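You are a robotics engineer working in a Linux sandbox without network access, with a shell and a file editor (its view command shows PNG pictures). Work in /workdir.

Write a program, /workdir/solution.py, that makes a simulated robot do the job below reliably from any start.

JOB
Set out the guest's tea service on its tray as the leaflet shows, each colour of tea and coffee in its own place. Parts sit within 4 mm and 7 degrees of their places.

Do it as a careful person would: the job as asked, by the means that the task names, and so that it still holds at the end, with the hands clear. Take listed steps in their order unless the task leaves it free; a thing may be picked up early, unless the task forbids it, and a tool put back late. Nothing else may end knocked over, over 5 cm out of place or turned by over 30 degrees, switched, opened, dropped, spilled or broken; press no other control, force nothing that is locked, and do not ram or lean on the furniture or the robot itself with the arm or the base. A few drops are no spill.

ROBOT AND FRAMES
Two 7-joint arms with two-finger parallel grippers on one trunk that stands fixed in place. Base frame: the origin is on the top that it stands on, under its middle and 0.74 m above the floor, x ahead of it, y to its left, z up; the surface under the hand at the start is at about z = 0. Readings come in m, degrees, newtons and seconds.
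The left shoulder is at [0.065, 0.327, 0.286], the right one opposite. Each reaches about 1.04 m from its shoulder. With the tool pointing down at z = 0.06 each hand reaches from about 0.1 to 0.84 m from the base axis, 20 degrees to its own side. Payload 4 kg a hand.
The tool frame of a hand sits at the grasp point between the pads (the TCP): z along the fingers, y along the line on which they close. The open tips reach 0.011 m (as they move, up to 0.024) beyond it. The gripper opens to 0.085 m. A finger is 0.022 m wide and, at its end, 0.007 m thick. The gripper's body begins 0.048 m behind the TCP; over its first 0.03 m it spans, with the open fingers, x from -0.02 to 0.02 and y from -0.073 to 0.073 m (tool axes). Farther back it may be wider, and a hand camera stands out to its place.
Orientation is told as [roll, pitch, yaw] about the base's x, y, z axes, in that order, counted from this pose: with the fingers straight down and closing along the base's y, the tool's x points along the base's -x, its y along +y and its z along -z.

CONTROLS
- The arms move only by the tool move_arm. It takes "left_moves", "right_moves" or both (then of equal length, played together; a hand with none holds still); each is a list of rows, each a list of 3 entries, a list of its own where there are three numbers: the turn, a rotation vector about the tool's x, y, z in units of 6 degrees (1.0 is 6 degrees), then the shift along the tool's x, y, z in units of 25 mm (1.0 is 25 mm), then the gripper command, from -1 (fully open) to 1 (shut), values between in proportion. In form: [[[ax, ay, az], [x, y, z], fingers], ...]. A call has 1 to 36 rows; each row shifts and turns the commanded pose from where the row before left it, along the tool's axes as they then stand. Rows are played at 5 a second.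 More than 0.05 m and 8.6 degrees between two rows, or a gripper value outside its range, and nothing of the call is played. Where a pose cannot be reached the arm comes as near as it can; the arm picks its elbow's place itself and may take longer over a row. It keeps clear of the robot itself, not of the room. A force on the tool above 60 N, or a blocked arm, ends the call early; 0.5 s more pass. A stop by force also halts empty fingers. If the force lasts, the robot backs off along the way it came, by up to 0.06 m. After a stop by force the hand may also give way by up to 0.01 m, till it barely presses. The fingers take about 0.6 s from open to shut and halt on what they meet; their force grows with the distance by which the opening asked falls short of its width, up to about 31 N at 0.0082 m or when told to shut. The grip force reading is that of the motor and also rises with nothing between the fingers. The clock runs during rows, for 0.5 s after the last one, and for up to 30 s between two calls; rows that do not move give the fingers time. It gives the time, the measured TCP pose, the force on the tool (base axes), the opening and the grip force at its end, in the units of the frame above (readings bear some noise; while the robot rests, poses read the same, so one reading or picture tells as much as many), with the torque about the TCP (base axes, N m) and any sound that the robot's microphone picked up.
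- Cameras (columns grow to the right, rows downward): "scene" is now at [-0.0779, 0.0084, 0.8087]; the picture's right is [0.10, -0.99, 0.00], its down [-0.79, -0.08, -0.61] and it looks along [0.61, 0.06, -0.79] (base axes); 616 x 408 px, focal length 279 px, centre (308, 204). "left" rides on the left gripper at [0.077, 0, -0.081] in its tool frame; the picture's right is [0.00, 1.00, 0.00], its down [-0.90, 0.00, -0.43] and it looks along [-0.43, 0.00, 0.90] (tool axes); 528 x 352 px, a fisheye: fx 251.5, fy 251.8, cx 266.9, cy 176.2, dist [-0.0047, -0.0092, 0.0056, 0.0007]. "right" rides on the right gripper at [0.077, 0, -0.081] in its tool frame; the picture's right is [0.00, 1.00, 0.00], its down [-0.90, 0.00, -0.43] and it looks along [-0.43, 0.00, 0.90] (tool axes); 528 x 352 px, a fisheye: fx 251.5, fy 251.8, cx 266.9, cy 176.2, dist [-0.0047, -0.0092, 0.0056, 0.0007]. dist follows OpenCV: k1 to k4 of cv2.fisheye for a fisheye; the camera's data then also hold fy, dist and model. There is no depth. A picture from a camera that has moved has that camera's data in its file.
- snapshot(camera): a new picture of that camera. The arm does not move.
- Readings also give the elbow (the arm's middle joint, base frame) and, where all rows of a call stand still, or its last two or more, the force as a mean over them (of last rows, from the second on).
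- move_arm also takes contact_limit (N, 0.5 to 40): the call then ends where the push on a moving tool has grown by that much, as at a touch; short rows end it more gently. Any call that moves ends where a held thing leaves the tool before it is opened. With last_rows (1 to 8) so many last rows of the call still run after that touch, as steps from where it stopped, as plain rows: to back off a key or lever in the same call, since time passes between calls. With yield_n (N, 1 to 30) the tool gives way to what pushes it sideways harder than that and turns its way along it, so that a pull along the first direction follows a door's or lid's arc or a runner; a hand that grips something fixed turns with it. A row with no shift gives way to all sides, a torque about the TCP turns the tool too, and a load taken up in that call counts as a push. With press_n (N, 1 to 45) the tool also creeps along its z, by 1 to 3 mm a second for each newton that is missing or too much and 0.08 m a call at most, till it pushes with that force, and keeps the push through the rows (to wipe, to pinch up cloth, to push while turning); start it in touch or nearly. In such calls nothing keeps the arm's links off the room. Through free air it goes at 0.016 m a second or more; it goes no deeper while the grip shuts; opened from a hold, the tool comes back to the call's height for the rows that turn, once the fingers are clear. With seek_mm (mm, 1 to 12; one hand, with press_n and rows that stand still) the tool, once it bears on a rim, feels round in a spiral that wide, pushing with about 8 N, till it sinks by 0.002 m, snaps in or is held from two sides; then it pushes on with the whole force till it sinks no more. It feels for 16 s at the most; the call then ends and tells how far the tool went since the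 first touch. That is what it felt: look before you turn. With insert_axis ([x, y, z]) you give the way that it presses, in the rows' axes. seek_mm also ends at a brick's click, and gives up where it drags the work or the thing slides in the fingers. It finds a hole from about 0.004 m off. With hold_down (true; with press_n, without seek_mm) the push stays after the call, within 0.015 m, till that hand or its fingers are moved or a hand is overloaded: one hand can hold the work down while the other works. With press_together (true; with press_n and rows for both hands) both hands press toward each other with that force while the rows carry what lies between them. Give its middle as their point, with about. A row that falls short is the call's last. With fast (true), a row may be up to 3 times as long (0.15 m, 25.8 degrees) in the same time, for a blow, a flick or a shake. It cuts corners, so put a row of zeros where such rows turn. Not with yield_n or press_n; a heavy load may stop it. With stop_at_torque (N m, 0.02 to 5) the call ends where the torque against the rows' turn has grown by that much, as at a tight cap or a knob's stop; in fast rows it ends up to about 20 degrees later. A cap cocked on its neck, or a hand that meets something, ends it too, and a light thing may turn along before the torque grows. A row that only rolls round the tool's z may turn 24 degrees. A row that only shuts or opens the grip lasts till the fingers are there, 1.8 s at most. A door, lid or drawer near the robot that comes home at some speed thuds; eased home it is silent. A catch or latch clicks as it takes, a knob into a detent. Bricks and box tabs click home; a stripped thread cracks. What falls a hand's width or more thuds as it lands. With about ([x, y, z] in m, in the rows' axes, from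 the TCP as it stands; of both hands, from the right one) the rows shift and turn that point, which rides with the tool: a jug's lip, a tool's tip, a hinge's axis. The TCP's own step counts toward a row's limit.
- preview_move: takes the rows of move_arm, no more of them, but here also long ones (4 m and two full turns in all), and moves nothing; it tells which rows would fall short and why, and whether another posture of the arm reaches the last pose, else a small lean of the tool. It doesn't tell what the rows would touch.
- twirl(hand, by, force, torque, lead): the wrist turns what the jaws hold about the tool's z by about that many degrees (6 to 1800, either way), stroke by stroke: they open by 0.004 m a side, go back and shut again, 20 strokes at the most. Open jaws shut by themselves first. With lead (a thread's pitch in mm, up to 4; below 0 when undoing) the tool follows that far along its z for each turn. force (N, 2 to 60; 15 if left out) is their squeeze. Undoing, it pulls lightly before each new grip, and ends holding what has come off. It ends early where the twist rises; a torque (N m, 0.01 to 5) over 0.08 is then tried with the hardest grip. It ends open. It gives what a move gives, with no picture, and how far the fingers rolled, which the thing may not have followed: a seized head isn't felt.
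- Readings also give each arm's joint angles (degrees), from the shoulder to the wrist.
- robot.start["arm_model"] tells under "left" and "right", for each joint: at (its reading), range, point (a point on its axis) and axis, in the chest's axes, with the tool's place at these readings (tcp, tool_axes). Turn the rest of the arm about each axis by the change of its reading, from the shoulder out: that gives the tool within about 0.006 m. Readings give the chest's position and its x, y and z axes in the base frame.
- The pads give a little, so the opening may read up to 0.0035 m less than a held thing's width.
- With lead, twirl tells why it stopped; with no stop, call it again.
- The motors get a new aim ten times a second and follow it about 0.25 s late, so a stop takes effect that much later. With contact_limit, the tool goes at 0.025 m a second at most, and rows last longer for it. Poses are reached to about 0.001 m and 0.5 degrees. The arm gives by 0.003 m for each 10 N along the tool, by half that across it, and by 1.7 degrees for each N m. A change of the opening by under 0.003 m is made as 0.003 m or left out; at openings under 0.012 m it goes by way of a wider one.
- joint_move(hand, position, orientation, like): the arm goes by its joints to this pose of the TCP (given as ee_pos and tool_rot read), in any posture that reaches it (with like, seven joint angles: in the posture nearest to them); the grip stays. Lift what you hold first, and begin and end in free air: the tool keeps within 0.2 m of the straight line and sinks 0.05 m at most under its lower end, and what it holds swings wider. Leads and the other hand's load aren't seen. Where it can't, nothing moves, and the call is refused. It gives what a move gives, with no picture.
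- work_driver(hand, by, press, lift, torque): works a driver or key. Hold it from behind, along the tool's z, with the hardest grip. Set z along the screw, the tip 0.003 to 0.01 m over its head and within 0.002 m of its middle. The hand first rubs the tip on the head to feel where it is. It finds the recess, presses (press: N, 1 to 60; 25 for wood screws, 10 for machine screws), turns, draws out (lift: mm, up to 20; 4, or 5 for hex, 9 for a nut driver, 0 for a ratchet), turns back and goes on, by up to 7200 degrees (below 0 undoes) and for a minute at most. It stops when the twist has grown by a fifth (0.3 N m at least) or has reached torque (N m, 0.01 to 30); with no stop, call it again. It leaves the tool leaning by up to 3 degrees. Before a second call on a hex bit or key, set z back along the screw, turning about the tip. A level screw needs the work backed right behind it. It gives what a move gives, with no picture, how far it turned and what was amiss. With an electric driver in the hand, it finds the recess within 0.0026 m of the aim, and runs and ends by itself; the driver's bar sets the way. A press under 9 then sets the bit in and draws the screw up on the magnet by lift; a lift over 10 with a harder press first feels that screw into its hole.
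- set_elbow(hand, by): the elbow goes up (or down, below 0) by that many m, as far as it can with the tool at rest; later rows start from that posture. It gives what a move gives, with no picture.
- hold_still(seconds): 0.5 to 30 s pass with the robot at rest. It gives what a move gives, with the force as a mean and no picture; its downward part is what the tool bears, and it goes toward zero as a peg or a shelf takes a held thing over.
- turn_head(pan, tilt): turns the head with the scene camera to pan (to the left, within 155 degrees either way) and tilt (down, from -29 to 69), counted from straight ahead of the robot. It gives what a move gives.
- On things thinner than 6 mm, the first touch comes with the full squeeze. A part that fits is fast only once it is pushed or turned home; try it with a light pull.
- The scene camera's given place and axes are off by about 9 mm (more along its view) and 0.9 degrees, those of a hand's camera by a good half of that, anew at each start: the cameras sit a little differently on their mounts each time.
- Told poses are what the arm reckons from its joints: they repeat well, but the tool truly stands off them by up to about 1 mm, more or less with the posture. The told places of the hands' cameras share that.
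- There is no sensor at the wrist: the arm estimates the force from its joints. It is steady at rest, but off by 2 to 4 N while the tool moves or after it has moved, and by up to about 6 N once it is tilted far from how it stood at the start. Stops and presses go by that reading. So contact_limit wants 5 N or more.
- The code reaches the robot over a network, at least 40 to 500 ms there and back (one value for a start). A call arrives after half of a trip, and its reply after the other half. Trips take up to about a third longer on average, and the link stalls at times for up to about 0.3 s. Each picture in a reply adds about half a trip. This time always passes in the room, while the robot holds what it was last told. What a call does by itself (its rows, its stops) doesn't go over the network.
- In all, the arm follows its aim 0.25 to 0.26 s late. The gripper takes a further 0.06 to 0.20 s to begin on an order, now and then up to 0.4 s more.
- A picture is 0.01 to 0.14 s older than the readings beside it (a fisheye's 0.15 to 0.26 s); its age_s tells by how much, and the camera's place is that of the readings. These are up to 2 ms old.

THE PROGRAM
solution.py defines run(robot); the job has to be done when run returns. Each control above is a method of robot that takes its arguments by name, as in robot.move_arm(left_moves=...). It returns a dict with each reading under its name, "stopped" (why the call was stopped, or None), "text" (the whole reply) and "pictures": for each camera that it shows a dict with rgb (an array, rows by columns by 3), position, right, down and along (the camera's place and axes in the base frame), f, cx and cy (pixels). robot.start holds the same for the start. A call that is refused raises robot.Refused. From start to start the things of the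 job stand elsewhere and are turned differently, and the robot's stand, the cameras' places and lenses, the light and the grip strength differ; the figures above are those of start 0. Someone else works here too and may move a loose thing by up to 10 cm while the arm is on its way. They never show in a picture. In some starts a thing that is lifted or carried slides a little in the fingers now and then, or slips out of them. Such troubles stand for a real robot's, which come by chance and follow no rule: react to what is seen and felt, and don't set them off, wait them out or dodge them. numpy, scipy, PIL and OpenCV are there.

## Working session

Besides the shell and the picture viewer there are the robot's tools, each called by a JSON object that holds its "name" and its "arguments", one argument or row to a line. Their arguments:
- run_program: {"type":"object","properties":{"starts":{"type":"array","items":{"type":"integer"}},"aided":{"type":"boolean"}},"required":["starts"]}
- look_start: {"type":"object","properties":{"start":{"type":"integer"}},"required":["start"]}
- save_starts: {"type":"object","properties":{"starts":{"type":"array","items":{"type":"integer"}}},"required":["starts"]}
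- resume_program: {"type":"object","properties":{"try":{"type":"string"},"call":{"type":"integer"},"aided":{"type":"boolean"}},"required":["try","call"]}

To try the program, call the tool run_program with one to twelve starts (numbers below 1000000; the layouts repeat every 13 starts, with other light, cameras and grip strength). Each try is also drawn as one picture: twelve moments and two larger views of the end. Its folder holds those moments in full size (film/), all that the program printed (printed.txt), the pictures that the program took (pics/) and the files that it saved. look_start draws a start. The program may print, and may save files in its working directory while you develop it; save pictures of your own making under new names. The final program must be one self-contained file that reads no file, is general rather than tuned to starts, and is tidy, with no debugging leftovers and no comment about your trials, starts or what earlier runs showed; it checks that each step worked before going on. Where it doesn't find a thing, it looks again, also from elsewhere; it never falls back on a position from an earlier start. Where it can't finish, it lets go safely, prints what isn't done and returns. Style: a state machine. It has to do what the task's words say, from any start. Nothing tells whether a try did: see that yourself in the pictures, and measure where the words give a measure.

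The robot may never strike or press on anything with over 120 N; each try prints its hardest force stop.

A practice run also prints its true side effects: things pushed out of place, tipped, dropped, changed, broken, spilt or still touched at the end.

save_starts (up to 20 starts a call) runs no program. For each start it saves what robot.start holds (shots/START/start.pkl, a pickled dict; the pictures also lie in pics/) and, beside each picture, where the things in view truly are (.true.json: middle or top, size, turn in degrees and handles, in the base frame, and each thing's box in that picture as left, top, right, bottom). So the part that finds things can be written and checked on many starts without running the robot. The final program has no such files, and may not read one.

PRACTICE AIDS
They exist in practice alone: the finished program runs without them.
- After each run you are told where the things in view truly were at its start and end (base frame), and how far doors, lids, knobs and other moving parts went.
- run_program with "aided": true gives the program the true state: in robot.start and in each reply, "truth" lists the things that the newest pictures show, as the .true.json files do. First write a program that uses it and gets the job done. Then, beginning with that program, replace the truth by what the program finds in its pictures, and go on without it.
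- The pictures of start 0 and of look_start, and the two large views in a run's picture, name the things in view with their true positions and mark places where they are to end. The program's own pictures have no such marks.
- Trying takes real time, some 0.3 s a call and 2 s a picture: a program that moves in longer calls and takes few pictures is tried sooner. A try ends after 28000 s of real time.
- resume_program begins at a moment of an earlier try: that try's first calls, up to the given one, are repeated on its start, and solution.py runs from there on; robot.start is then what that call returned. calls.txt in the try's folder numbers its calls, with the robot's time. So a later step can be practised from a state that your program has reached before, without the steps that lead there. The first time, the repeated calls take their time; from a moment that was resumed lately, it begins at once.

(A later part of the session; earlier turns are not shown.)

```bash
cd /workdir && ls && cat dev.sh build.sh && wc -l src/*.py
```

```text
build.sh
calls.py
dev.py
dev.sh
devlib.py
devser.py
devwrap.py
dimfit.py
e1.py
e2.py
e3.py
e4.py
ed.py
ends.py
fitlib.py
geo.py
kin.py
lean.py
logs.py
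lst.py
mont.py
pics
resume.txt
runs
seats.py
shapefit.py
shots
solution.py
src
src_v1
src_v2
start0
t.py
t10.py
t11.py
t12.py
t13.py
t14.py
t15.py
t16.py
t17.py
t18.py
t19.py
t2.py
t20.py
t21.py
t22.py
t23.py
t24.py
t25.py
t26.py
t27.py
t28.py
t29.py
t3.py
t30.py
t31.py
t32.py
t33.py
t34.py
t35.py
t36.py
t37.py
t38.py
t39.py
t4.py
t40.py
t41.py
t42.py
t5.py
t6.py
t7.py
t8.py
t9.py
tr.sh
traycal.pkl
traycal.py
traycal2.py
v
#!/bin/bash
cd /workdir; ./build.sh devser.py "$@" devwrap.py && python -c "import solution" && echo built
#!/bin/bash
cat src/*.py "$@" > solution.py
   108 src/a_base.py
   239 src/b_shapes.py
   250 src/c_arm.py
   258 src/d_vision.py
   150 src/e_parts.py
   337 src/f_finding.py
   262 src/g_planning.py
   540 src/h_job.py
  2144 total
```

```bash
cd /workdir && cat src/a_base.py src/b_shapes.py src/c_arm.py
```

```text
"""Sets out the guest's tea service on its tray, step by step as the leaflet shows."""

import itertools
from collections import Counter
from dataclasses import dataclass, replace
from enum import Enum, auto
from functools import lru_cache

import cv2
import numpy as np
from scipy import ndimage
from scipy.spatial.transform import Rotation

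MM = 0.001
EX, EY, EZ = np.eye(3)
DOWN = np.diag([-1.0, 1.0, -1.0])


class Trouble(Exception):
    """A step did not go as planned."""


# --------------------------------------------------------------------------- geometry

def turn(vector):
    """The rotation matrix of a rotation vector."""
    return cv2.Rodrigues(np.asarray(vector, float))[0]


def turn_of(matrix):
    """The rotation vector of a rotation matrix."""
    return Rotation.from_matrix(matrix).as_rotvec()


def about(axis, degrees):
    return turn(np.asarray(axis, float) * np.radians(degrees))


def unit(v):
    return v / np.maximum(np.linalg.norm(v, axis=-1, keepdims=True), 1e-12)


def wrap(degrees, period=360.0):
    return (degrees + period / 2) % period - period / 2


def heading(v):
    return float(np.degrees(np.arctan2(v[1], v[0])))


def angle_between(a, b):
    return float(np.degrees(np.arccos(np.clip(unit(a) @ unit(b), -1, 1))))


class Pose:
    """A rigid placement: origin p and axes R."""

    def __init__(self, p=(0, 0, 0), R=None):
        self.p = np.array(p, float)
        self.R = np.eye(3) if R is None else np.array(R, float)

    def __matmul__(self, other):
        return Pose(self.p + self.R @ other.p, self.R @ other.R)

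    def __call__(self, points):
        return np.asarray(points) @ self.R.T + self.p

    @property
    def inverse(self):
        return Pose(-self.R.T @ self.p, self.R.T)

    @property
    def yaw(self):
        return heading(self.R[:, 0])

    @property
    def tilt(self):
        return angle_between(self.R[:, 2], EZ)

    def shifted(self, by):
        return Pose(self.p + by, self.R)

    def apart(self, other, points):
        """How far the points move, at the most, from this pose to the other."""
        return float(np.linalg.norm(self(points) - other(points), axis=1).max())

    def at_height(self, z):
        return Pose([self.p[0], self.p[1], z], self.R)

    def turned(self, vector, pivot):
        R = turn(vector)
        return Pose(pivot + R @ (self.p - pivot), R @ self.R)


def level(x, y, z, yaw=0.0):
    return Pose([x, y, z], about(EZ, yaw))


def pointing(yaw, pitch=0.0):
    """Tool axes: fingers down, turned by yaw; a positive pitch swings the tips toward the camera's side."""
    return about(EZ, yaw) @ about(EY, pitch) @ DOWN


def lean_and_twist(R):
    """Splits tool axes into a lean from the vertical (a rotation vector) and the yaw before it."""
    lean = unit(np.cross(-EZ, R[:, 2])) * np.radians(angle_between(-EZ, R[:, 2]))
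    return lean, heading((turn(-lean) @ R @ DOWN)[:, 0])


# --------------------------------------------------------------------------- shapes (given in mm)

def strokes(corners, spacing):
    """Points and tangents along the lines between pairs of corners."""
    points, tangents = [], []
    for a, b in corners:
        a, b = np.array(a, float) * MM, np.array(b, float) * MM
        count = max(1, int(np.linalg.norm(b - a) / spacing + 0.37))
        points.append(a + (b - a) * ((np.arange(count) + 0.5) / count)[:, None])
        tangents.append(np.tile(unit(b - a), (count, 1)))
    return np.vstack(points), np.vstack(tangents)


def circle(radius, z, spacing, centre=(0, 0)):
    """Points and tangents around a level circle."""
    count = max(8, int(2 * np.pi * radius * MM / spacing))
    angles = np.arange(count) * 2 * np.pi / count
    out = np.c_[np.cos(angles), np.sin(angles), np.zeros(count)]
    return (out * radius + [*centre, z]) * MM, np.cross(EZ, out)


class Block:
    """A box between two corners."""

    def __init__(self, low, high):
        self.middle = (np.array(low) + high) / 2 * MM
        self.half = (np.array(high) - low) / 2 * MM
        corners = list(itertools.product(*zip(low, high)))
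        self.lines = strokes([(corners[i], corners[i | bit]) for i in range(8) for bit in (1, 2, 4) if not i & bit],
                             5 * MM)
        self.skin = self.lines[0]

    def distance(self, points):
        d = np.abs(points - self.middle) - self.half
        return np.linalg.norm(np.maximum(d, 0), axis=-1) + np.minimum(d.max(axis=-1), 0)

    def edges(self, eye):
        return self.lines


class Lathe:
    """A solid of revolution: a profile of (radius, height) from axis to axis.

    Its rings show as edges; its walls, and the bend between two of them, show only in outline."""

    def __init__(self, profile, rings, walls, bend=None):
        profile = np.array(profile, float)
        self.start, self.step = profile[:-1] * MM, np.diff(profile, axis=0) * MM
        rings = [circle(*(profile[r] if isinstance(r, int) else r), 4.5 * MM) for r in rings]
        self.rings = [np.vstack(part) for part in zip(*rings)]
        self.skin = np.vstack([circle(r, z, 6 * MM)[0] for r, z in profile if r])
        self.walls = strokes([(profile[i], profile[i + 1]) for i in walls], 4 * MM) if walls else None
        self.bend = bend and (*circle(*profile[bend], 4.5 * MM), self.step[bend - 1:bend + 1])

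    def distance(self, points):
        r, z = np.hypot(points[..., 0], points[..., 1])[..., None], points[..., 2:]
        a, b = r - self.start[:, 0], z - self.start[:, 1]
        dr, dz = self.step.T
        s = np.clip((a * dr + b * dz) / (dr * dr + dz * dz), 0, 1)
        size = np.sqrt(((a - s * dr) ** 2 + (b - s * dz) ** 2).min(axis=-1))
        crossings = ((b >= 0) != (b >= dz)) & ((b * dr - a * dz) * dz > 0)
        return np.where(crossings.sum(axis=-1) % 2, -size, size)

    def edges(self, eye):
        if self.walls is None:
            return self.rings
        (r, z), (dr, dz) = self.walls[0].T, self.walls[1].T
        cosine = (r + dr / dz * (eye[2] - z)) / max(np.hypot(eye[0], eye[1]), 1e-6)
        points, tangents = [self.rings[0]], [self.rings[1]]
        for side in (-1, 1):
            angle = np.arctan2(eye[1], eye[0]) + side * np.arccos(np.clip(cosine, -1, 1))
            c, s, real = np.cos(angle), np.sin(angle), np.abs(cosine) < 0.95
            points.append(np.c_[r * c, r * s, z][real])
            tangents.append(np.c_[dr * c, dr * s, dz][real])
        if self.bend:
            ring, along, slopes = self.bend
            below, above = (((eye - ring) * (dz * np.cross(along, EZ) - dr * EZ)).sum(axis=1) for dr, dz in slopes)
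            points.append(ring[below * above < 0])
            tangents.append(along[below * above < 0])
        return np.vstack(points), np.vstack(tangents)


class Tube:
    """A bent rod."""

    def __init__(self, path, radius):
        self.points, self.tangents = strokes(zip(path[:-1], path[1:]), 2.5 * MM)
        self.radius = radius * MM
        self.skin = np.vstack([self.edges(eye)[0] for eye in (EX, EY)])

    def distance(self, points):
        return np.linalg.norm(points[..., None, :] - self.points, axis=-1).min(axis=-1) - self.radius

    def edges(self, eye):
        side = unit(np.cross(self.tangents, eye - self.points)) * self.radius
        return np.vstack([self.points + side, self.points - side]), np.vstack([self.tangents] * 2)


class Slabs:
    """A convex outline in (y, z), counterclockwise, drawn out between two values of x and mirrored across y = 0."""

    def __init__(self, span, outline, spacing):
        self.span, outline = np.array(span) * MM, np.array(outline, float)
        self.normals = unit(np.roll(outline, -1, axis=0) - outline)[:, ::-1] * [1, -1]
        self.offsets = (self.normals * outline).sum(axis=1) * MM
        self.corners = np.array([[(x, side * y, z) for x in span for y, z in outline] for side in (-1, 1)]) * MM
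        n = len(outline)
        pairs = [(i, i + n) for i in range(n)] + [(k + i, k + (i + 1) % n) for k in (0, n) for i in range(n)]
        lines = [(half[i] / MM, half[j] / MM) for half in self.corners for i, j in pairs]
        self.skin = np.vstack([strokes(lines, spacing * MM)[0], *self.corners])

    def distance(self, points):
        flat = (np.c_[np.abs(points[:, 1]), points[:, 2]] @ self.normals.T - self.offsets).max(axis=1)
        along = np.maximum(self.span[0] - points[:, 0], points[:, 0] - self.span[1])
        return np.where((flat > 0) & (along > 0), np.hypot(flat, along), np.maximum(flat, along))


class Solid:
    """A union of pieces in one frame; its colour is judged at the points of its core."""

    two_toned = False

    def __init__(self, *pieces, core=None):
        self.pieces = pieces
        self.skin = np.vstack([piece.skin for piece in pieces])
        self.middle = (self.skin.min(axis=0) + self.skin.max(axis=0)) / 2
        self.reach = np.linalg.norm(self.skin - self.middle, axis=1).max()
        spread = self.skin[np.linspace(0, len(self.skin) - 1, 40).astype(int)] - self.middle
        self.core = self.middle + spread * np.resize([0.25, 0.5, 0.75], 40)[:, None] if core is None else core

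    def distance(self, points):
        return np.min([piece.distance(points) for piece in self.pieces], axis=0)

    def edges(self, eye):
        return [np.vstack(part) for part in zip(*(piece.edges(eye) for piece in self.pieces))]

    def hides(self, points, eye, slack=0.5 * MM):
        """Which of the points lie behind the solid, seen from eye."""
        ray = unit(eye - points)
        along = ((self.middle - points) * ray).sum(axis=1)
        miss = np.linalg.norm(points + along[:, None] * ray - self.middle, axis=1)
        hidden = np.zeros(len(points), bool)
        live = np.flatnonzero(miss < self.reach)
        depth = np.maximum(along - self.reach, 1.2 * MM)
        for _ in range(14):
            if not live.size:
                break
            gap = self.distance(points[live] + depth[live, None] * ray[live])
            hidden[live] = gap < -slack
            depth[live] += np.maximum(gap + 1.2 * MM, 0.3 * depth[live].clip(max=8 * MM))
            live = live[(gap >= -slack) & (depth[live] < along[live] + self.reach)]
        return hidden

    def outline(self, eye):
        """Points and tangents of the edges that can be seen from eye."""
        points, tangents = self.edges(eye)
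        seen = ~self.hides(points, eye)
        return points[seen], tangents[seen]


# The tray's frame: origin under its middle, x toward the guest (the saucers' side), y toward the tea box's side.
FLOOR, FRONT_DECK, REAR_DECK, BOX_TOP = 9.0, 15.0, 27.0, 34.0
BOX = (-71.0, 108.0)
CARD_SLOT = (-80.0, 10.0)
SAUCER_POCKETS = [(66.0, -108.0), (66.0, 2.0)]
BOTTLE_POCKETS = [(-75.0, -128.0), (-75.0, -62.0)]
CAPSULE_ROWS = {"milk pot": 4.0, "teal capsule": 52.0, "gold capsule": 100.0}
CAPSULE_COLUMNS = (86.0, 139.0)


class Tray(Solid):
    """The tray. Its outline runs so that, seen from above, the darker side of each edge is on the right."""

    two_toned = True

    def __init__(self):
        x, y = BOX
        walls = [Block((x + a, y + b, 0), (x + c, y + d, BOX_TOP)) for a, b, c, d in
                 [(-52, -52, -45, 52), (45, -52, 52, 52), (-52, -52, 52, -45), (-52, 45, 52, 52)]]
        super().__init__(Block((-130, -170, 0), (130, 170, FLOOR)), Block((-19, -170, 0), (130, 170, FRONT_DECK)),
                         Block((-130, -170, 0), (-19, 51, REAR_DECK)), *walls)
        self.walls = Solid(*walls)
        pockets = [(centre, 29.0, FRONT_DECK) for centre in SAUCER_POCKETS]
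        pockets += [(centre, 25.9, REAR_DECK) for centre in BOTTLE_POCKETS]
        pockets += [((row, column), 16.2 if name == "milk pot" else 19.2, FRONT_DECK)
                    for name, row in CAPSULE_ROWS.items() for column in CAPSULE_COLUMNS]
        self.rims = [np.vstack(part) for part in zip(*(circle(r, z, 5 * MM, centre) for centre, r, z in pockets))]
        u, v = CARD_SLOT
        self.slot = strokes([((u + 2.6 * s, v + 28 * s, REAR_DECK), (u + 2.6 * s, v - 28 * s, REAR_DECK)) for s in (-1, 1)]
                            + [((u - s, v + 31 * s, REAR_DECK), (u + s, v + 31 * s, REAR_DECK)) for s in (-1, 1)], 4 * MM)
        self.borders = strokes([((130, 165, FRONT_DECK), (130, -165, FRONT_DECK)),
                                ((125, -170, FRONT_DECK), (-12, -170, FRONT_DECK)),
                                ((-25, -170, REAR_DECK), (-125, -170, REAR_DECK)),
                                ((-130, -165, REAR_DECK), (-130, 45, REAR_DECK)),
                                ((-12, 170, FRONT_DECK), (125, 170, FRONT_DECK))], 10 * MM)
        corners = [np.array([x + a, y + b, BOX_TOP]) for a, b in ((45, 45), (45, -45), (-45, -45), (-45, 45))]
        self.lips = strokes([(a + (b - a) * s, a + (b - a) * (s + 0.36))
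                             for a, b in zip(corners, corners[1:] + corners[:1]) for s in (0.08, 0.56)], 4 * MM)

    def outline(self, eye):
        def facing(edge):
            return (unit(eye - edge[0]) * np.cross(edge[1], EZ)).sum(axis=1)

        floors = (np.c_[self.rims[0][:, :2], np.full(len(self.rims[0]), FLOOR * MM)], self.rims[1])
        chosen = [(self.rims, facing(self.rims) > 0.05), (floors, facing(self.rims) < -0.15),
                  (self.slot, slice(None)), (self.borders, facing(self.borders) > 0.03),
                  (self.lips, facing(self.lips) > 0.12)]
        points, tangents = (np.vstack([edge[k][keep] for edge, keep in chosen]) for k in (0, 1))
        seen = points[:, 2] > (BOX_TOP - 1) * MM
        seen[~seen] = ~self.walls.hides(points[~seen], eye, slack=0.0)
        return points[seen], tangents[seen]


TRAY = Tray()

LOWER_DIVIDER = Solid(Block((-48.5, -1.5, 0), (48.5, 1.5, 32)))
UPPER_DIVIDER = Solid(Block((-48.5, -1.5, 0), (48.5, 1.5, 40)))
CARD = Solid(Block((-30, -2, 0), (30, 2, 85)))
CARTON = Solid(Block((-19, -19, 0), (19, 19, 50)))
CAPSULE = Solid(Lathe([(0, 0), (18.1, 0), (18.1, 1), (14.9, 1), (13.4, 22.8), (5.8, 28.5), (0, 28.5)],
                      rings=[2, 4, 5], walls=[3, 4]))
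MILK_POT = Solid(Lathe([(0, 0), (13.6, 0), (16.3, 25), (18.4, 25), (18.4, 26), (0, 26)],
                       rings=[1, 4, (16.3, 26), (13.8, 26)], walls=[1]))
BOTTLE = Solid(Lathe([(0, 0), (25.2, 0), (25.2, 85), (12.1, 113), (12.1, 119), (14.5, 119), (14.5, 132), (0, 132)],
                     rings=[1, 5, 6, (25.2, 32.5), (25.2, 73)], walls=[1, 2, 5]))
SAUCER = Solid(Lathe([(0, 0), (28, 0), (28, 8.3), (52.2, 17), (52.2, 20), (19.9, 12), (19.9, 9), (0, 9)],
                     rings=[4, 5], walls=[]))
CUP_BODY = Solid(Lathe([(0, 0), (17.6, 0), (26.3, 15), (29.2, 56), (26.1, 56), (23.3, 16), (15, 4), (0, 4)],
                       rings=[1, 3, 4], walls=[1, 2], bend=2))
HANDLE = Solid(Tube([(27, 0, 47), (37, 0, 47), (42, 0, 41), (42, 0, 27), (37, 0, 21), (25, 0, 21)], 3))
CUP = Solid(*CUP_BODY.pieces, *HANDLE.pieces)
CASE = Solid(Block((-120, -85, 0), (120, 85, 60)))
BOOKLET = Solid(Block((-26, -8, 0), (26, 8, 81)), core=strokes([((-22, 0, 81), (22, 0, 81))], 3 * MM)[0])
BEAKER = Solid(Lathe([(0, 0), (26, 0), (25.5, 77), (0, 77)], rings=[1, 2], walls=[1]), core=circle(14, 77, 6 * MM)[0])
HOLDER = Solid(Block((-22, -7, 0), (22, 7, 10)))
LEAFLET = Solid(Block((-297, -216, -1), (0, 216, 0)))
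LEAFLET_STAND = Solid(Block((-305, -224, -15), (5, 224, 5)))
MAT = 9 * MM

# --------------------------------------------------------------------------- the arms

FULL_OPEN = 0.0852
STILL = [0.0, 0.0, 0.0]
TOUCH = 6.0
WRIST = 0.31
CAMERA = np.array([0.077, 0.0, -0.081])
GAZE = np.array([-0.43, 0.0, 0.903])

# Edges of the fully open pads in the tool's frame; the hand camera has the darker side of each on its right.
PAD_LINES = np.array([((7.8, 46.1, 6.5), (10.7, 44.1, -25.7)), ((10.6, 49.4, -24.4), (8.6, 51.0, -1.6)),
                      ((11.0, 44.8, -28.6), (11.0, 48.2, -28.3)), ((-10.3, 42.2, -18.3), (-7.7, 41.2, 4.4))])
PAD_EDGES = strokes([*PAD_LINES, *PAD_LINES[:, ::-1] * [1, -1, 1]], 1.5 * MM)


def tip_reach(opening):
    """How far the finger tips reach beyond the TCP at an opening, both in mm."""
    return float(np.interp(opening, [12, 25, 40, 60, 85.2], [24.5, 24.0, 22.4, 18.8, 11.1]))


@lru_cache(maxsize=None)
def hand(opening, closing_to=None):
    """The hand in the tool's frame at an opening (mm); with closing_to, the tips reach as far as they then will."""
    tip, half = tip_reach(closing_to or opening), opening / 2
    elbow = 64 + 0.22 * half
    return Solid(
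        Slabs((-11, 11), [(half, tip), (half, tip - 6), (half + 7, tip - 6), (half + 7, tip)], 4),
        Slabs((-11, 11), [(half, tip - 6), (half, tip - 38), (half + 13.5, tip - 38), (half + 13.5, tip - 6)], 5),
        Slabs((-19, 19), [(half, tip - 38), (5, -88), (elbow, -88), (elbow, tip - 92), (half + 27, tip - 45),
                          (half + 13.5, tip - 38)], 9),
        Slabs((-20, 20), [(0, -47), (0, -80), (42, -80), (22, -47)], 12),
        Slabs((-57, 45), [(0, -77), (0, -300), (45, -300), (45, -77)], 20),
        Slabs((45, 102), [(0, -74), (0, -135), (25, -135), (25, -74)], 14))


class Chain:
    """The kinematics of one arm."""

    def __init__(self, model, chest):
        self.zero = np.radians(model["at"])
        self.limits = np.array(model["range"], float)
        self.points = np.array(model["point"]) + chest
        self.axes = unit(np.array(model["axis"], float))
        axes = Rotation.from_matrix(np.array(model["tool_axes"]).T).as_matrix()
        self.tool = Pose(np.array(model["tcp"]) + chest, axes)
        self.shoulder = np.array([*self.points[0][:2], self.points[1][2]])
        self.sense = float(np.sign(self.axes[0][2]))

    def forward(self, q):
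        """The tool's pose, and the points and axes of the joints, at joint angles q (radians)."""
        R, t, points, axes = np.eye(3), np.zeros(3), [], []
        for point, axis, angle in zip(self.points, self.axes, q - self.zero):
            points.append(R @ point + t)
            axes.append(R @ axis)
            step = turn(axis * angle)
            t = t + R @ (point - step @ point)
            R = R @ step
        return Pose(t, R) @ self.tool, np.array(points), np.array(axes)

    def posture(self, pose, margin=4.0):
        """Joint angles (degrees) with the elbow up that put the tool at pose, or None."""
        wrist = pose.p - WRIST * pose.R[:, 2] - self.shoulder
        if not 0.29 < np.linalg.norm(wrist) < 0.728:
            return None
        q = np.radians([0.0, 35.0, 0.0, 75.0, 0.0, 70.0, 0.0])
        q[0] = self.sense * np.radians(wrap(heading(wrist) - heading(self.forward(q)[0].p - self.shoulder)))
        tool, _, axes = self.forward(q)
        q[6] = np.radians(wrap(heading(pose.R[:, 1]) - heading(tool.R[:, 1]))) * np.sign(axes[6][2])
        free = [0, 1, 3, 4, 5, 6]
        for _ in range(30):
            tool, points, axes = self.forward(q)
            error = np.r_[pose.p - tool.p, 0.3 * cv2.Rodrigues(pose.R @ tool.R.T)[0].ravel()]
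            if np.linalg.norm(error) < 0.5 * MM:
                q = wrap(np.degrees(q))
                room = np.minimum(q - self.limits[:, 0], self.limits[:, 1] - q)
                return q if room.min() > margin and room[6] > 3 * margin and q[3] > 14 else None
            J = np.r_[np.cross(axes, tool.p - points).T, 0.3 * axes.T][:, free]
            step = np.linalg.solve(J.T @ J + 1e-5 * np.eye(6), J.T @ error)
            q[free] += step * min(1.0, 0.5 / np.abs(step).max())
        return None


class Rig:
    """The robot and its latest readings."""

    def __init__(self, robot):
        self.robot = robot
        self.readings = dict(robot.start)

    def call(self, control, **arguments):
        try:
            reply = getattr(self.robot, control)(**arguments)
        except self.robot.Refused as refusal:
            raise Trouble(f"{control} was refused: {refusal}") from None
        self.readings.update(reply)
        return reply


class Arm:
    """One arm with its gripper and its hand camera.

    aimed and asked are the pose and the opening last commanded; mount is the camera's pose in the tool's frame."""

    def __init__(self, rig, side):
        self.rig, self.side = rig, side
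        self.chain = Chain(rig.readings["arm_model"][side], np.array(rig.readings["chest position"]))
        self.aimed, self.asked = self.pose, FULL_OPEN
        self.mount, self.cast, self.calibrated = None, np.zeros(2), False
        self.home = Pose([0.36, np.copysign(0.55, self.chain.shoulder[1]), 0.38],
                         pointing(180 + np.copysign(35, self.chain.shoulder[1])))

    def reading(self, name):
        return self.rig.readings[f"{self.side}_{name}"]

    @property
    def pose(self):
        return Pose(self.reading("ee_pos"),
                    Rotation.from_euler("xyz", self.reading("tool_rot"), degrees=True).as_matrix() @ DOWN)

    @property
    def joints(self):
        return np.array(self.reading("joint angles"))

    @property
    def opening(self):
        return self.reading("opening")

    @property
    def grip(self):
        return float(np.clip(1 - 2 * self.asked / FULL_OPEN, -1, 1))

    @property
    def holding(self):
        return self.opening - self.asked > 1 * MM

    def play(self, poses, rest=0, **options):
        """Runs the tool through poses, one to a row, then rests; tells why it was stopped, if it was."""
        poses = list(poses)
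        while True:
            batch, poses = poses[:33], poses[33:]
            rows, last = [], self.aimed
            for pose in batch:
                step = last.inverse @ pose
                rows.append([(np.degrees(turn_of(step.R)) / 6).tolist(), (step.p / 0.025).tolist(), self.grip])
                last = pose
            if not poses:
                rows += [[STILL, STILL, self.grip]] * rest
            reply = self.rig.call("move_arm", **{f"{self.side}_moves": rows}, **options)
            stopped = reply["stopped"] or ("out of reach" if "out of reach" in reply["text"] else None)
            self.aimed = self.pose if stopped else last
            if stopped or not poses:
                return stopped

    def line(self, start, end, joints, pace):
        """Poses along a straight line, turning the way round that keeps the wrist off its stop."""
        (lean0, twist0), (lean1, twist1) = lean_and_twist(start.R), lean_and_twist(end.R)
        spin = wrap(twist1 - twist0)
        if abs(spin) > 3 or np.linalg.norm(end.p - start.p) > 0.05:
            goal = self.chain.posture(end, margin=0)
            if goal is not None:
                swing = heading(end.p - self.chain.shoulder) - heading(start.p - self.chain.shoulder)
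                excess = wrap(swing) + self.chain.sense * (goal[6] - joints[6]) - spin
                spin += np.copysign(360, excess) * (abs(excess) > 270)
                joints = goal
        count = max(np.linalg.norm(end.p - start.p) / pace,
                    (abs(spin) + np.degrees(np.linalg.norm(lean1 - lean0))) / 8)
        steps = np.ones(1) if count <= 1 else np.r_[0.5, np.ones(int(np.ceil(count - 1))), 0.5]
        return [Pose(start.p + s * (end.p - start.p), turn(lean0 + s * (lean1 - lean0)) @ pointing(twist0 + s * spin))
                for s in np.cumsum(steps) / steps.sum()], joints

    def off(self, goal):
        """How far the finger tips stand from where they would at goal."""
        return self.pose.apart(goal, [(0, -0.04, 0.02), (0, 0.04, 0.02)])

    def go(self, *goals, pace=0.03, rest=1):
        """Moves through free air on straight lines, and checks that the tool has arrived."""
        poses, last, joints = [], self.aimed, self.joints
        for goal in goals:
            part, joints = self.line(last, goal, joints, pace)
            poses += part
            last = goal
        stopped = self.play(poses, rest)
        if not stopped and self.off(last) > 3 * MM:
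            self.aimed = self.pose
            stopped = self.play(self.line(self.aimed, last, joints, pace)[0], rest)
        if stopped or self.off(last) > 6 * MM:
            self.aimed = self.pose
            raise Trouble(f"the {self.side} hand fell short: {stopped or 'it is held back'}")

    def feel(self, point, pace, force=TOUCH, aside=STILL):
        """Shifts the tool toward the point until it touches something; tells how far short of the point it is.

        The whole way may be laid a little aside."""
        start, point = self.aimed.shifted(aside), point + aside
        way, length = unit(point - start.p), np.linalg.norm(point - start.p)
        steps = np.linspace(0, length, min(int(length / pace) + 2, 34))[1:]
        if self.play([start.shifted(way * step) for step in steps], rest=1, contact_limit=force):
            self.aimed = start.shifted(way * (way @ (self.pose.p - start.p)))
        return float(way @ (point - self.pose.p))

    def raised(self, pose, height):
        """The pose lifted to at least that height, and drawn in as far as the reach then asks."""
        pose = pose.at_height(max(pose.p[2], height))
        wrist = pose.p - WRIST * pose.R[:, 2] - self.chain.shoulder
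        beyond = np.hypot(*wrist[:2]) - np.sqrt(max(0.722 ** 2 - wrist[2] ** 2, 0.01))
        return pose.shifted(-unit(wrist * [1, 1, 0]) * max(beyond, 0))

    def sweep(self, goal):
        """The tool's poses on a swing to goal."""
        posture = self.chain.posture(goal, margin=0)
        if posture is None:
            return []
        return [self.chain.forward(q)[0] for q in np.radians(np.linspace(self.joints, posture, 24))]

    def swing(self, goal):
        """Goes to goal by the joints, which also brings the elbow back up."""
        posture = self.chain.posture(goal, margin=0)
        if posture is None:
            raise Trouble(f"the {self.side} hand does not reach that far")
        angles = Rotation.from_matrix(goal.R @ DOWN).as_euler("xyz", degrees=True)
        self.rig.call("joint_move", hand=self.side, position=goal.p.tolist(), orientation=angles.tolist(),
                      like=posture.tolist())
        self.aimed = goal
        if self.off(goal) > 4 * MM:
            self.aimed = self.pose
            raise Trouble(f"the {self.side} arm was stopped on its swing")

    def lift_elbow(self):
        self.rig.call("set_elbow", hand=self.side, by=0.2)

    def open_to(self, width, rest=2):
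        self.asked = float(np.clip(width, 0, FULL_OPEN))
        return self.play([], rest)

    def close_on(self, width, squeeze):
        """Closes the jaws by squeeze beyond the width that they meet; tells whether that is about the given one."""
        met = width
        for _ in range(3):
            self.open_to(met - squeeze, rest=3)
            if self.opening - self.asked > 0.6 * min(squeeze, 4 * MM):
                break
            met = self.opening - 1 * MM
        return self.holding and abs(self.opening - width) < 1.5 * MM + 0.15 * width

    def look(self):
        picture = self.rig.call("snapshot", camera=self.side)["pictures"][self.side]
        self.mount = self.mount or self.pose.inverse @ told_camera(picture)
        return View(picture, self)
```

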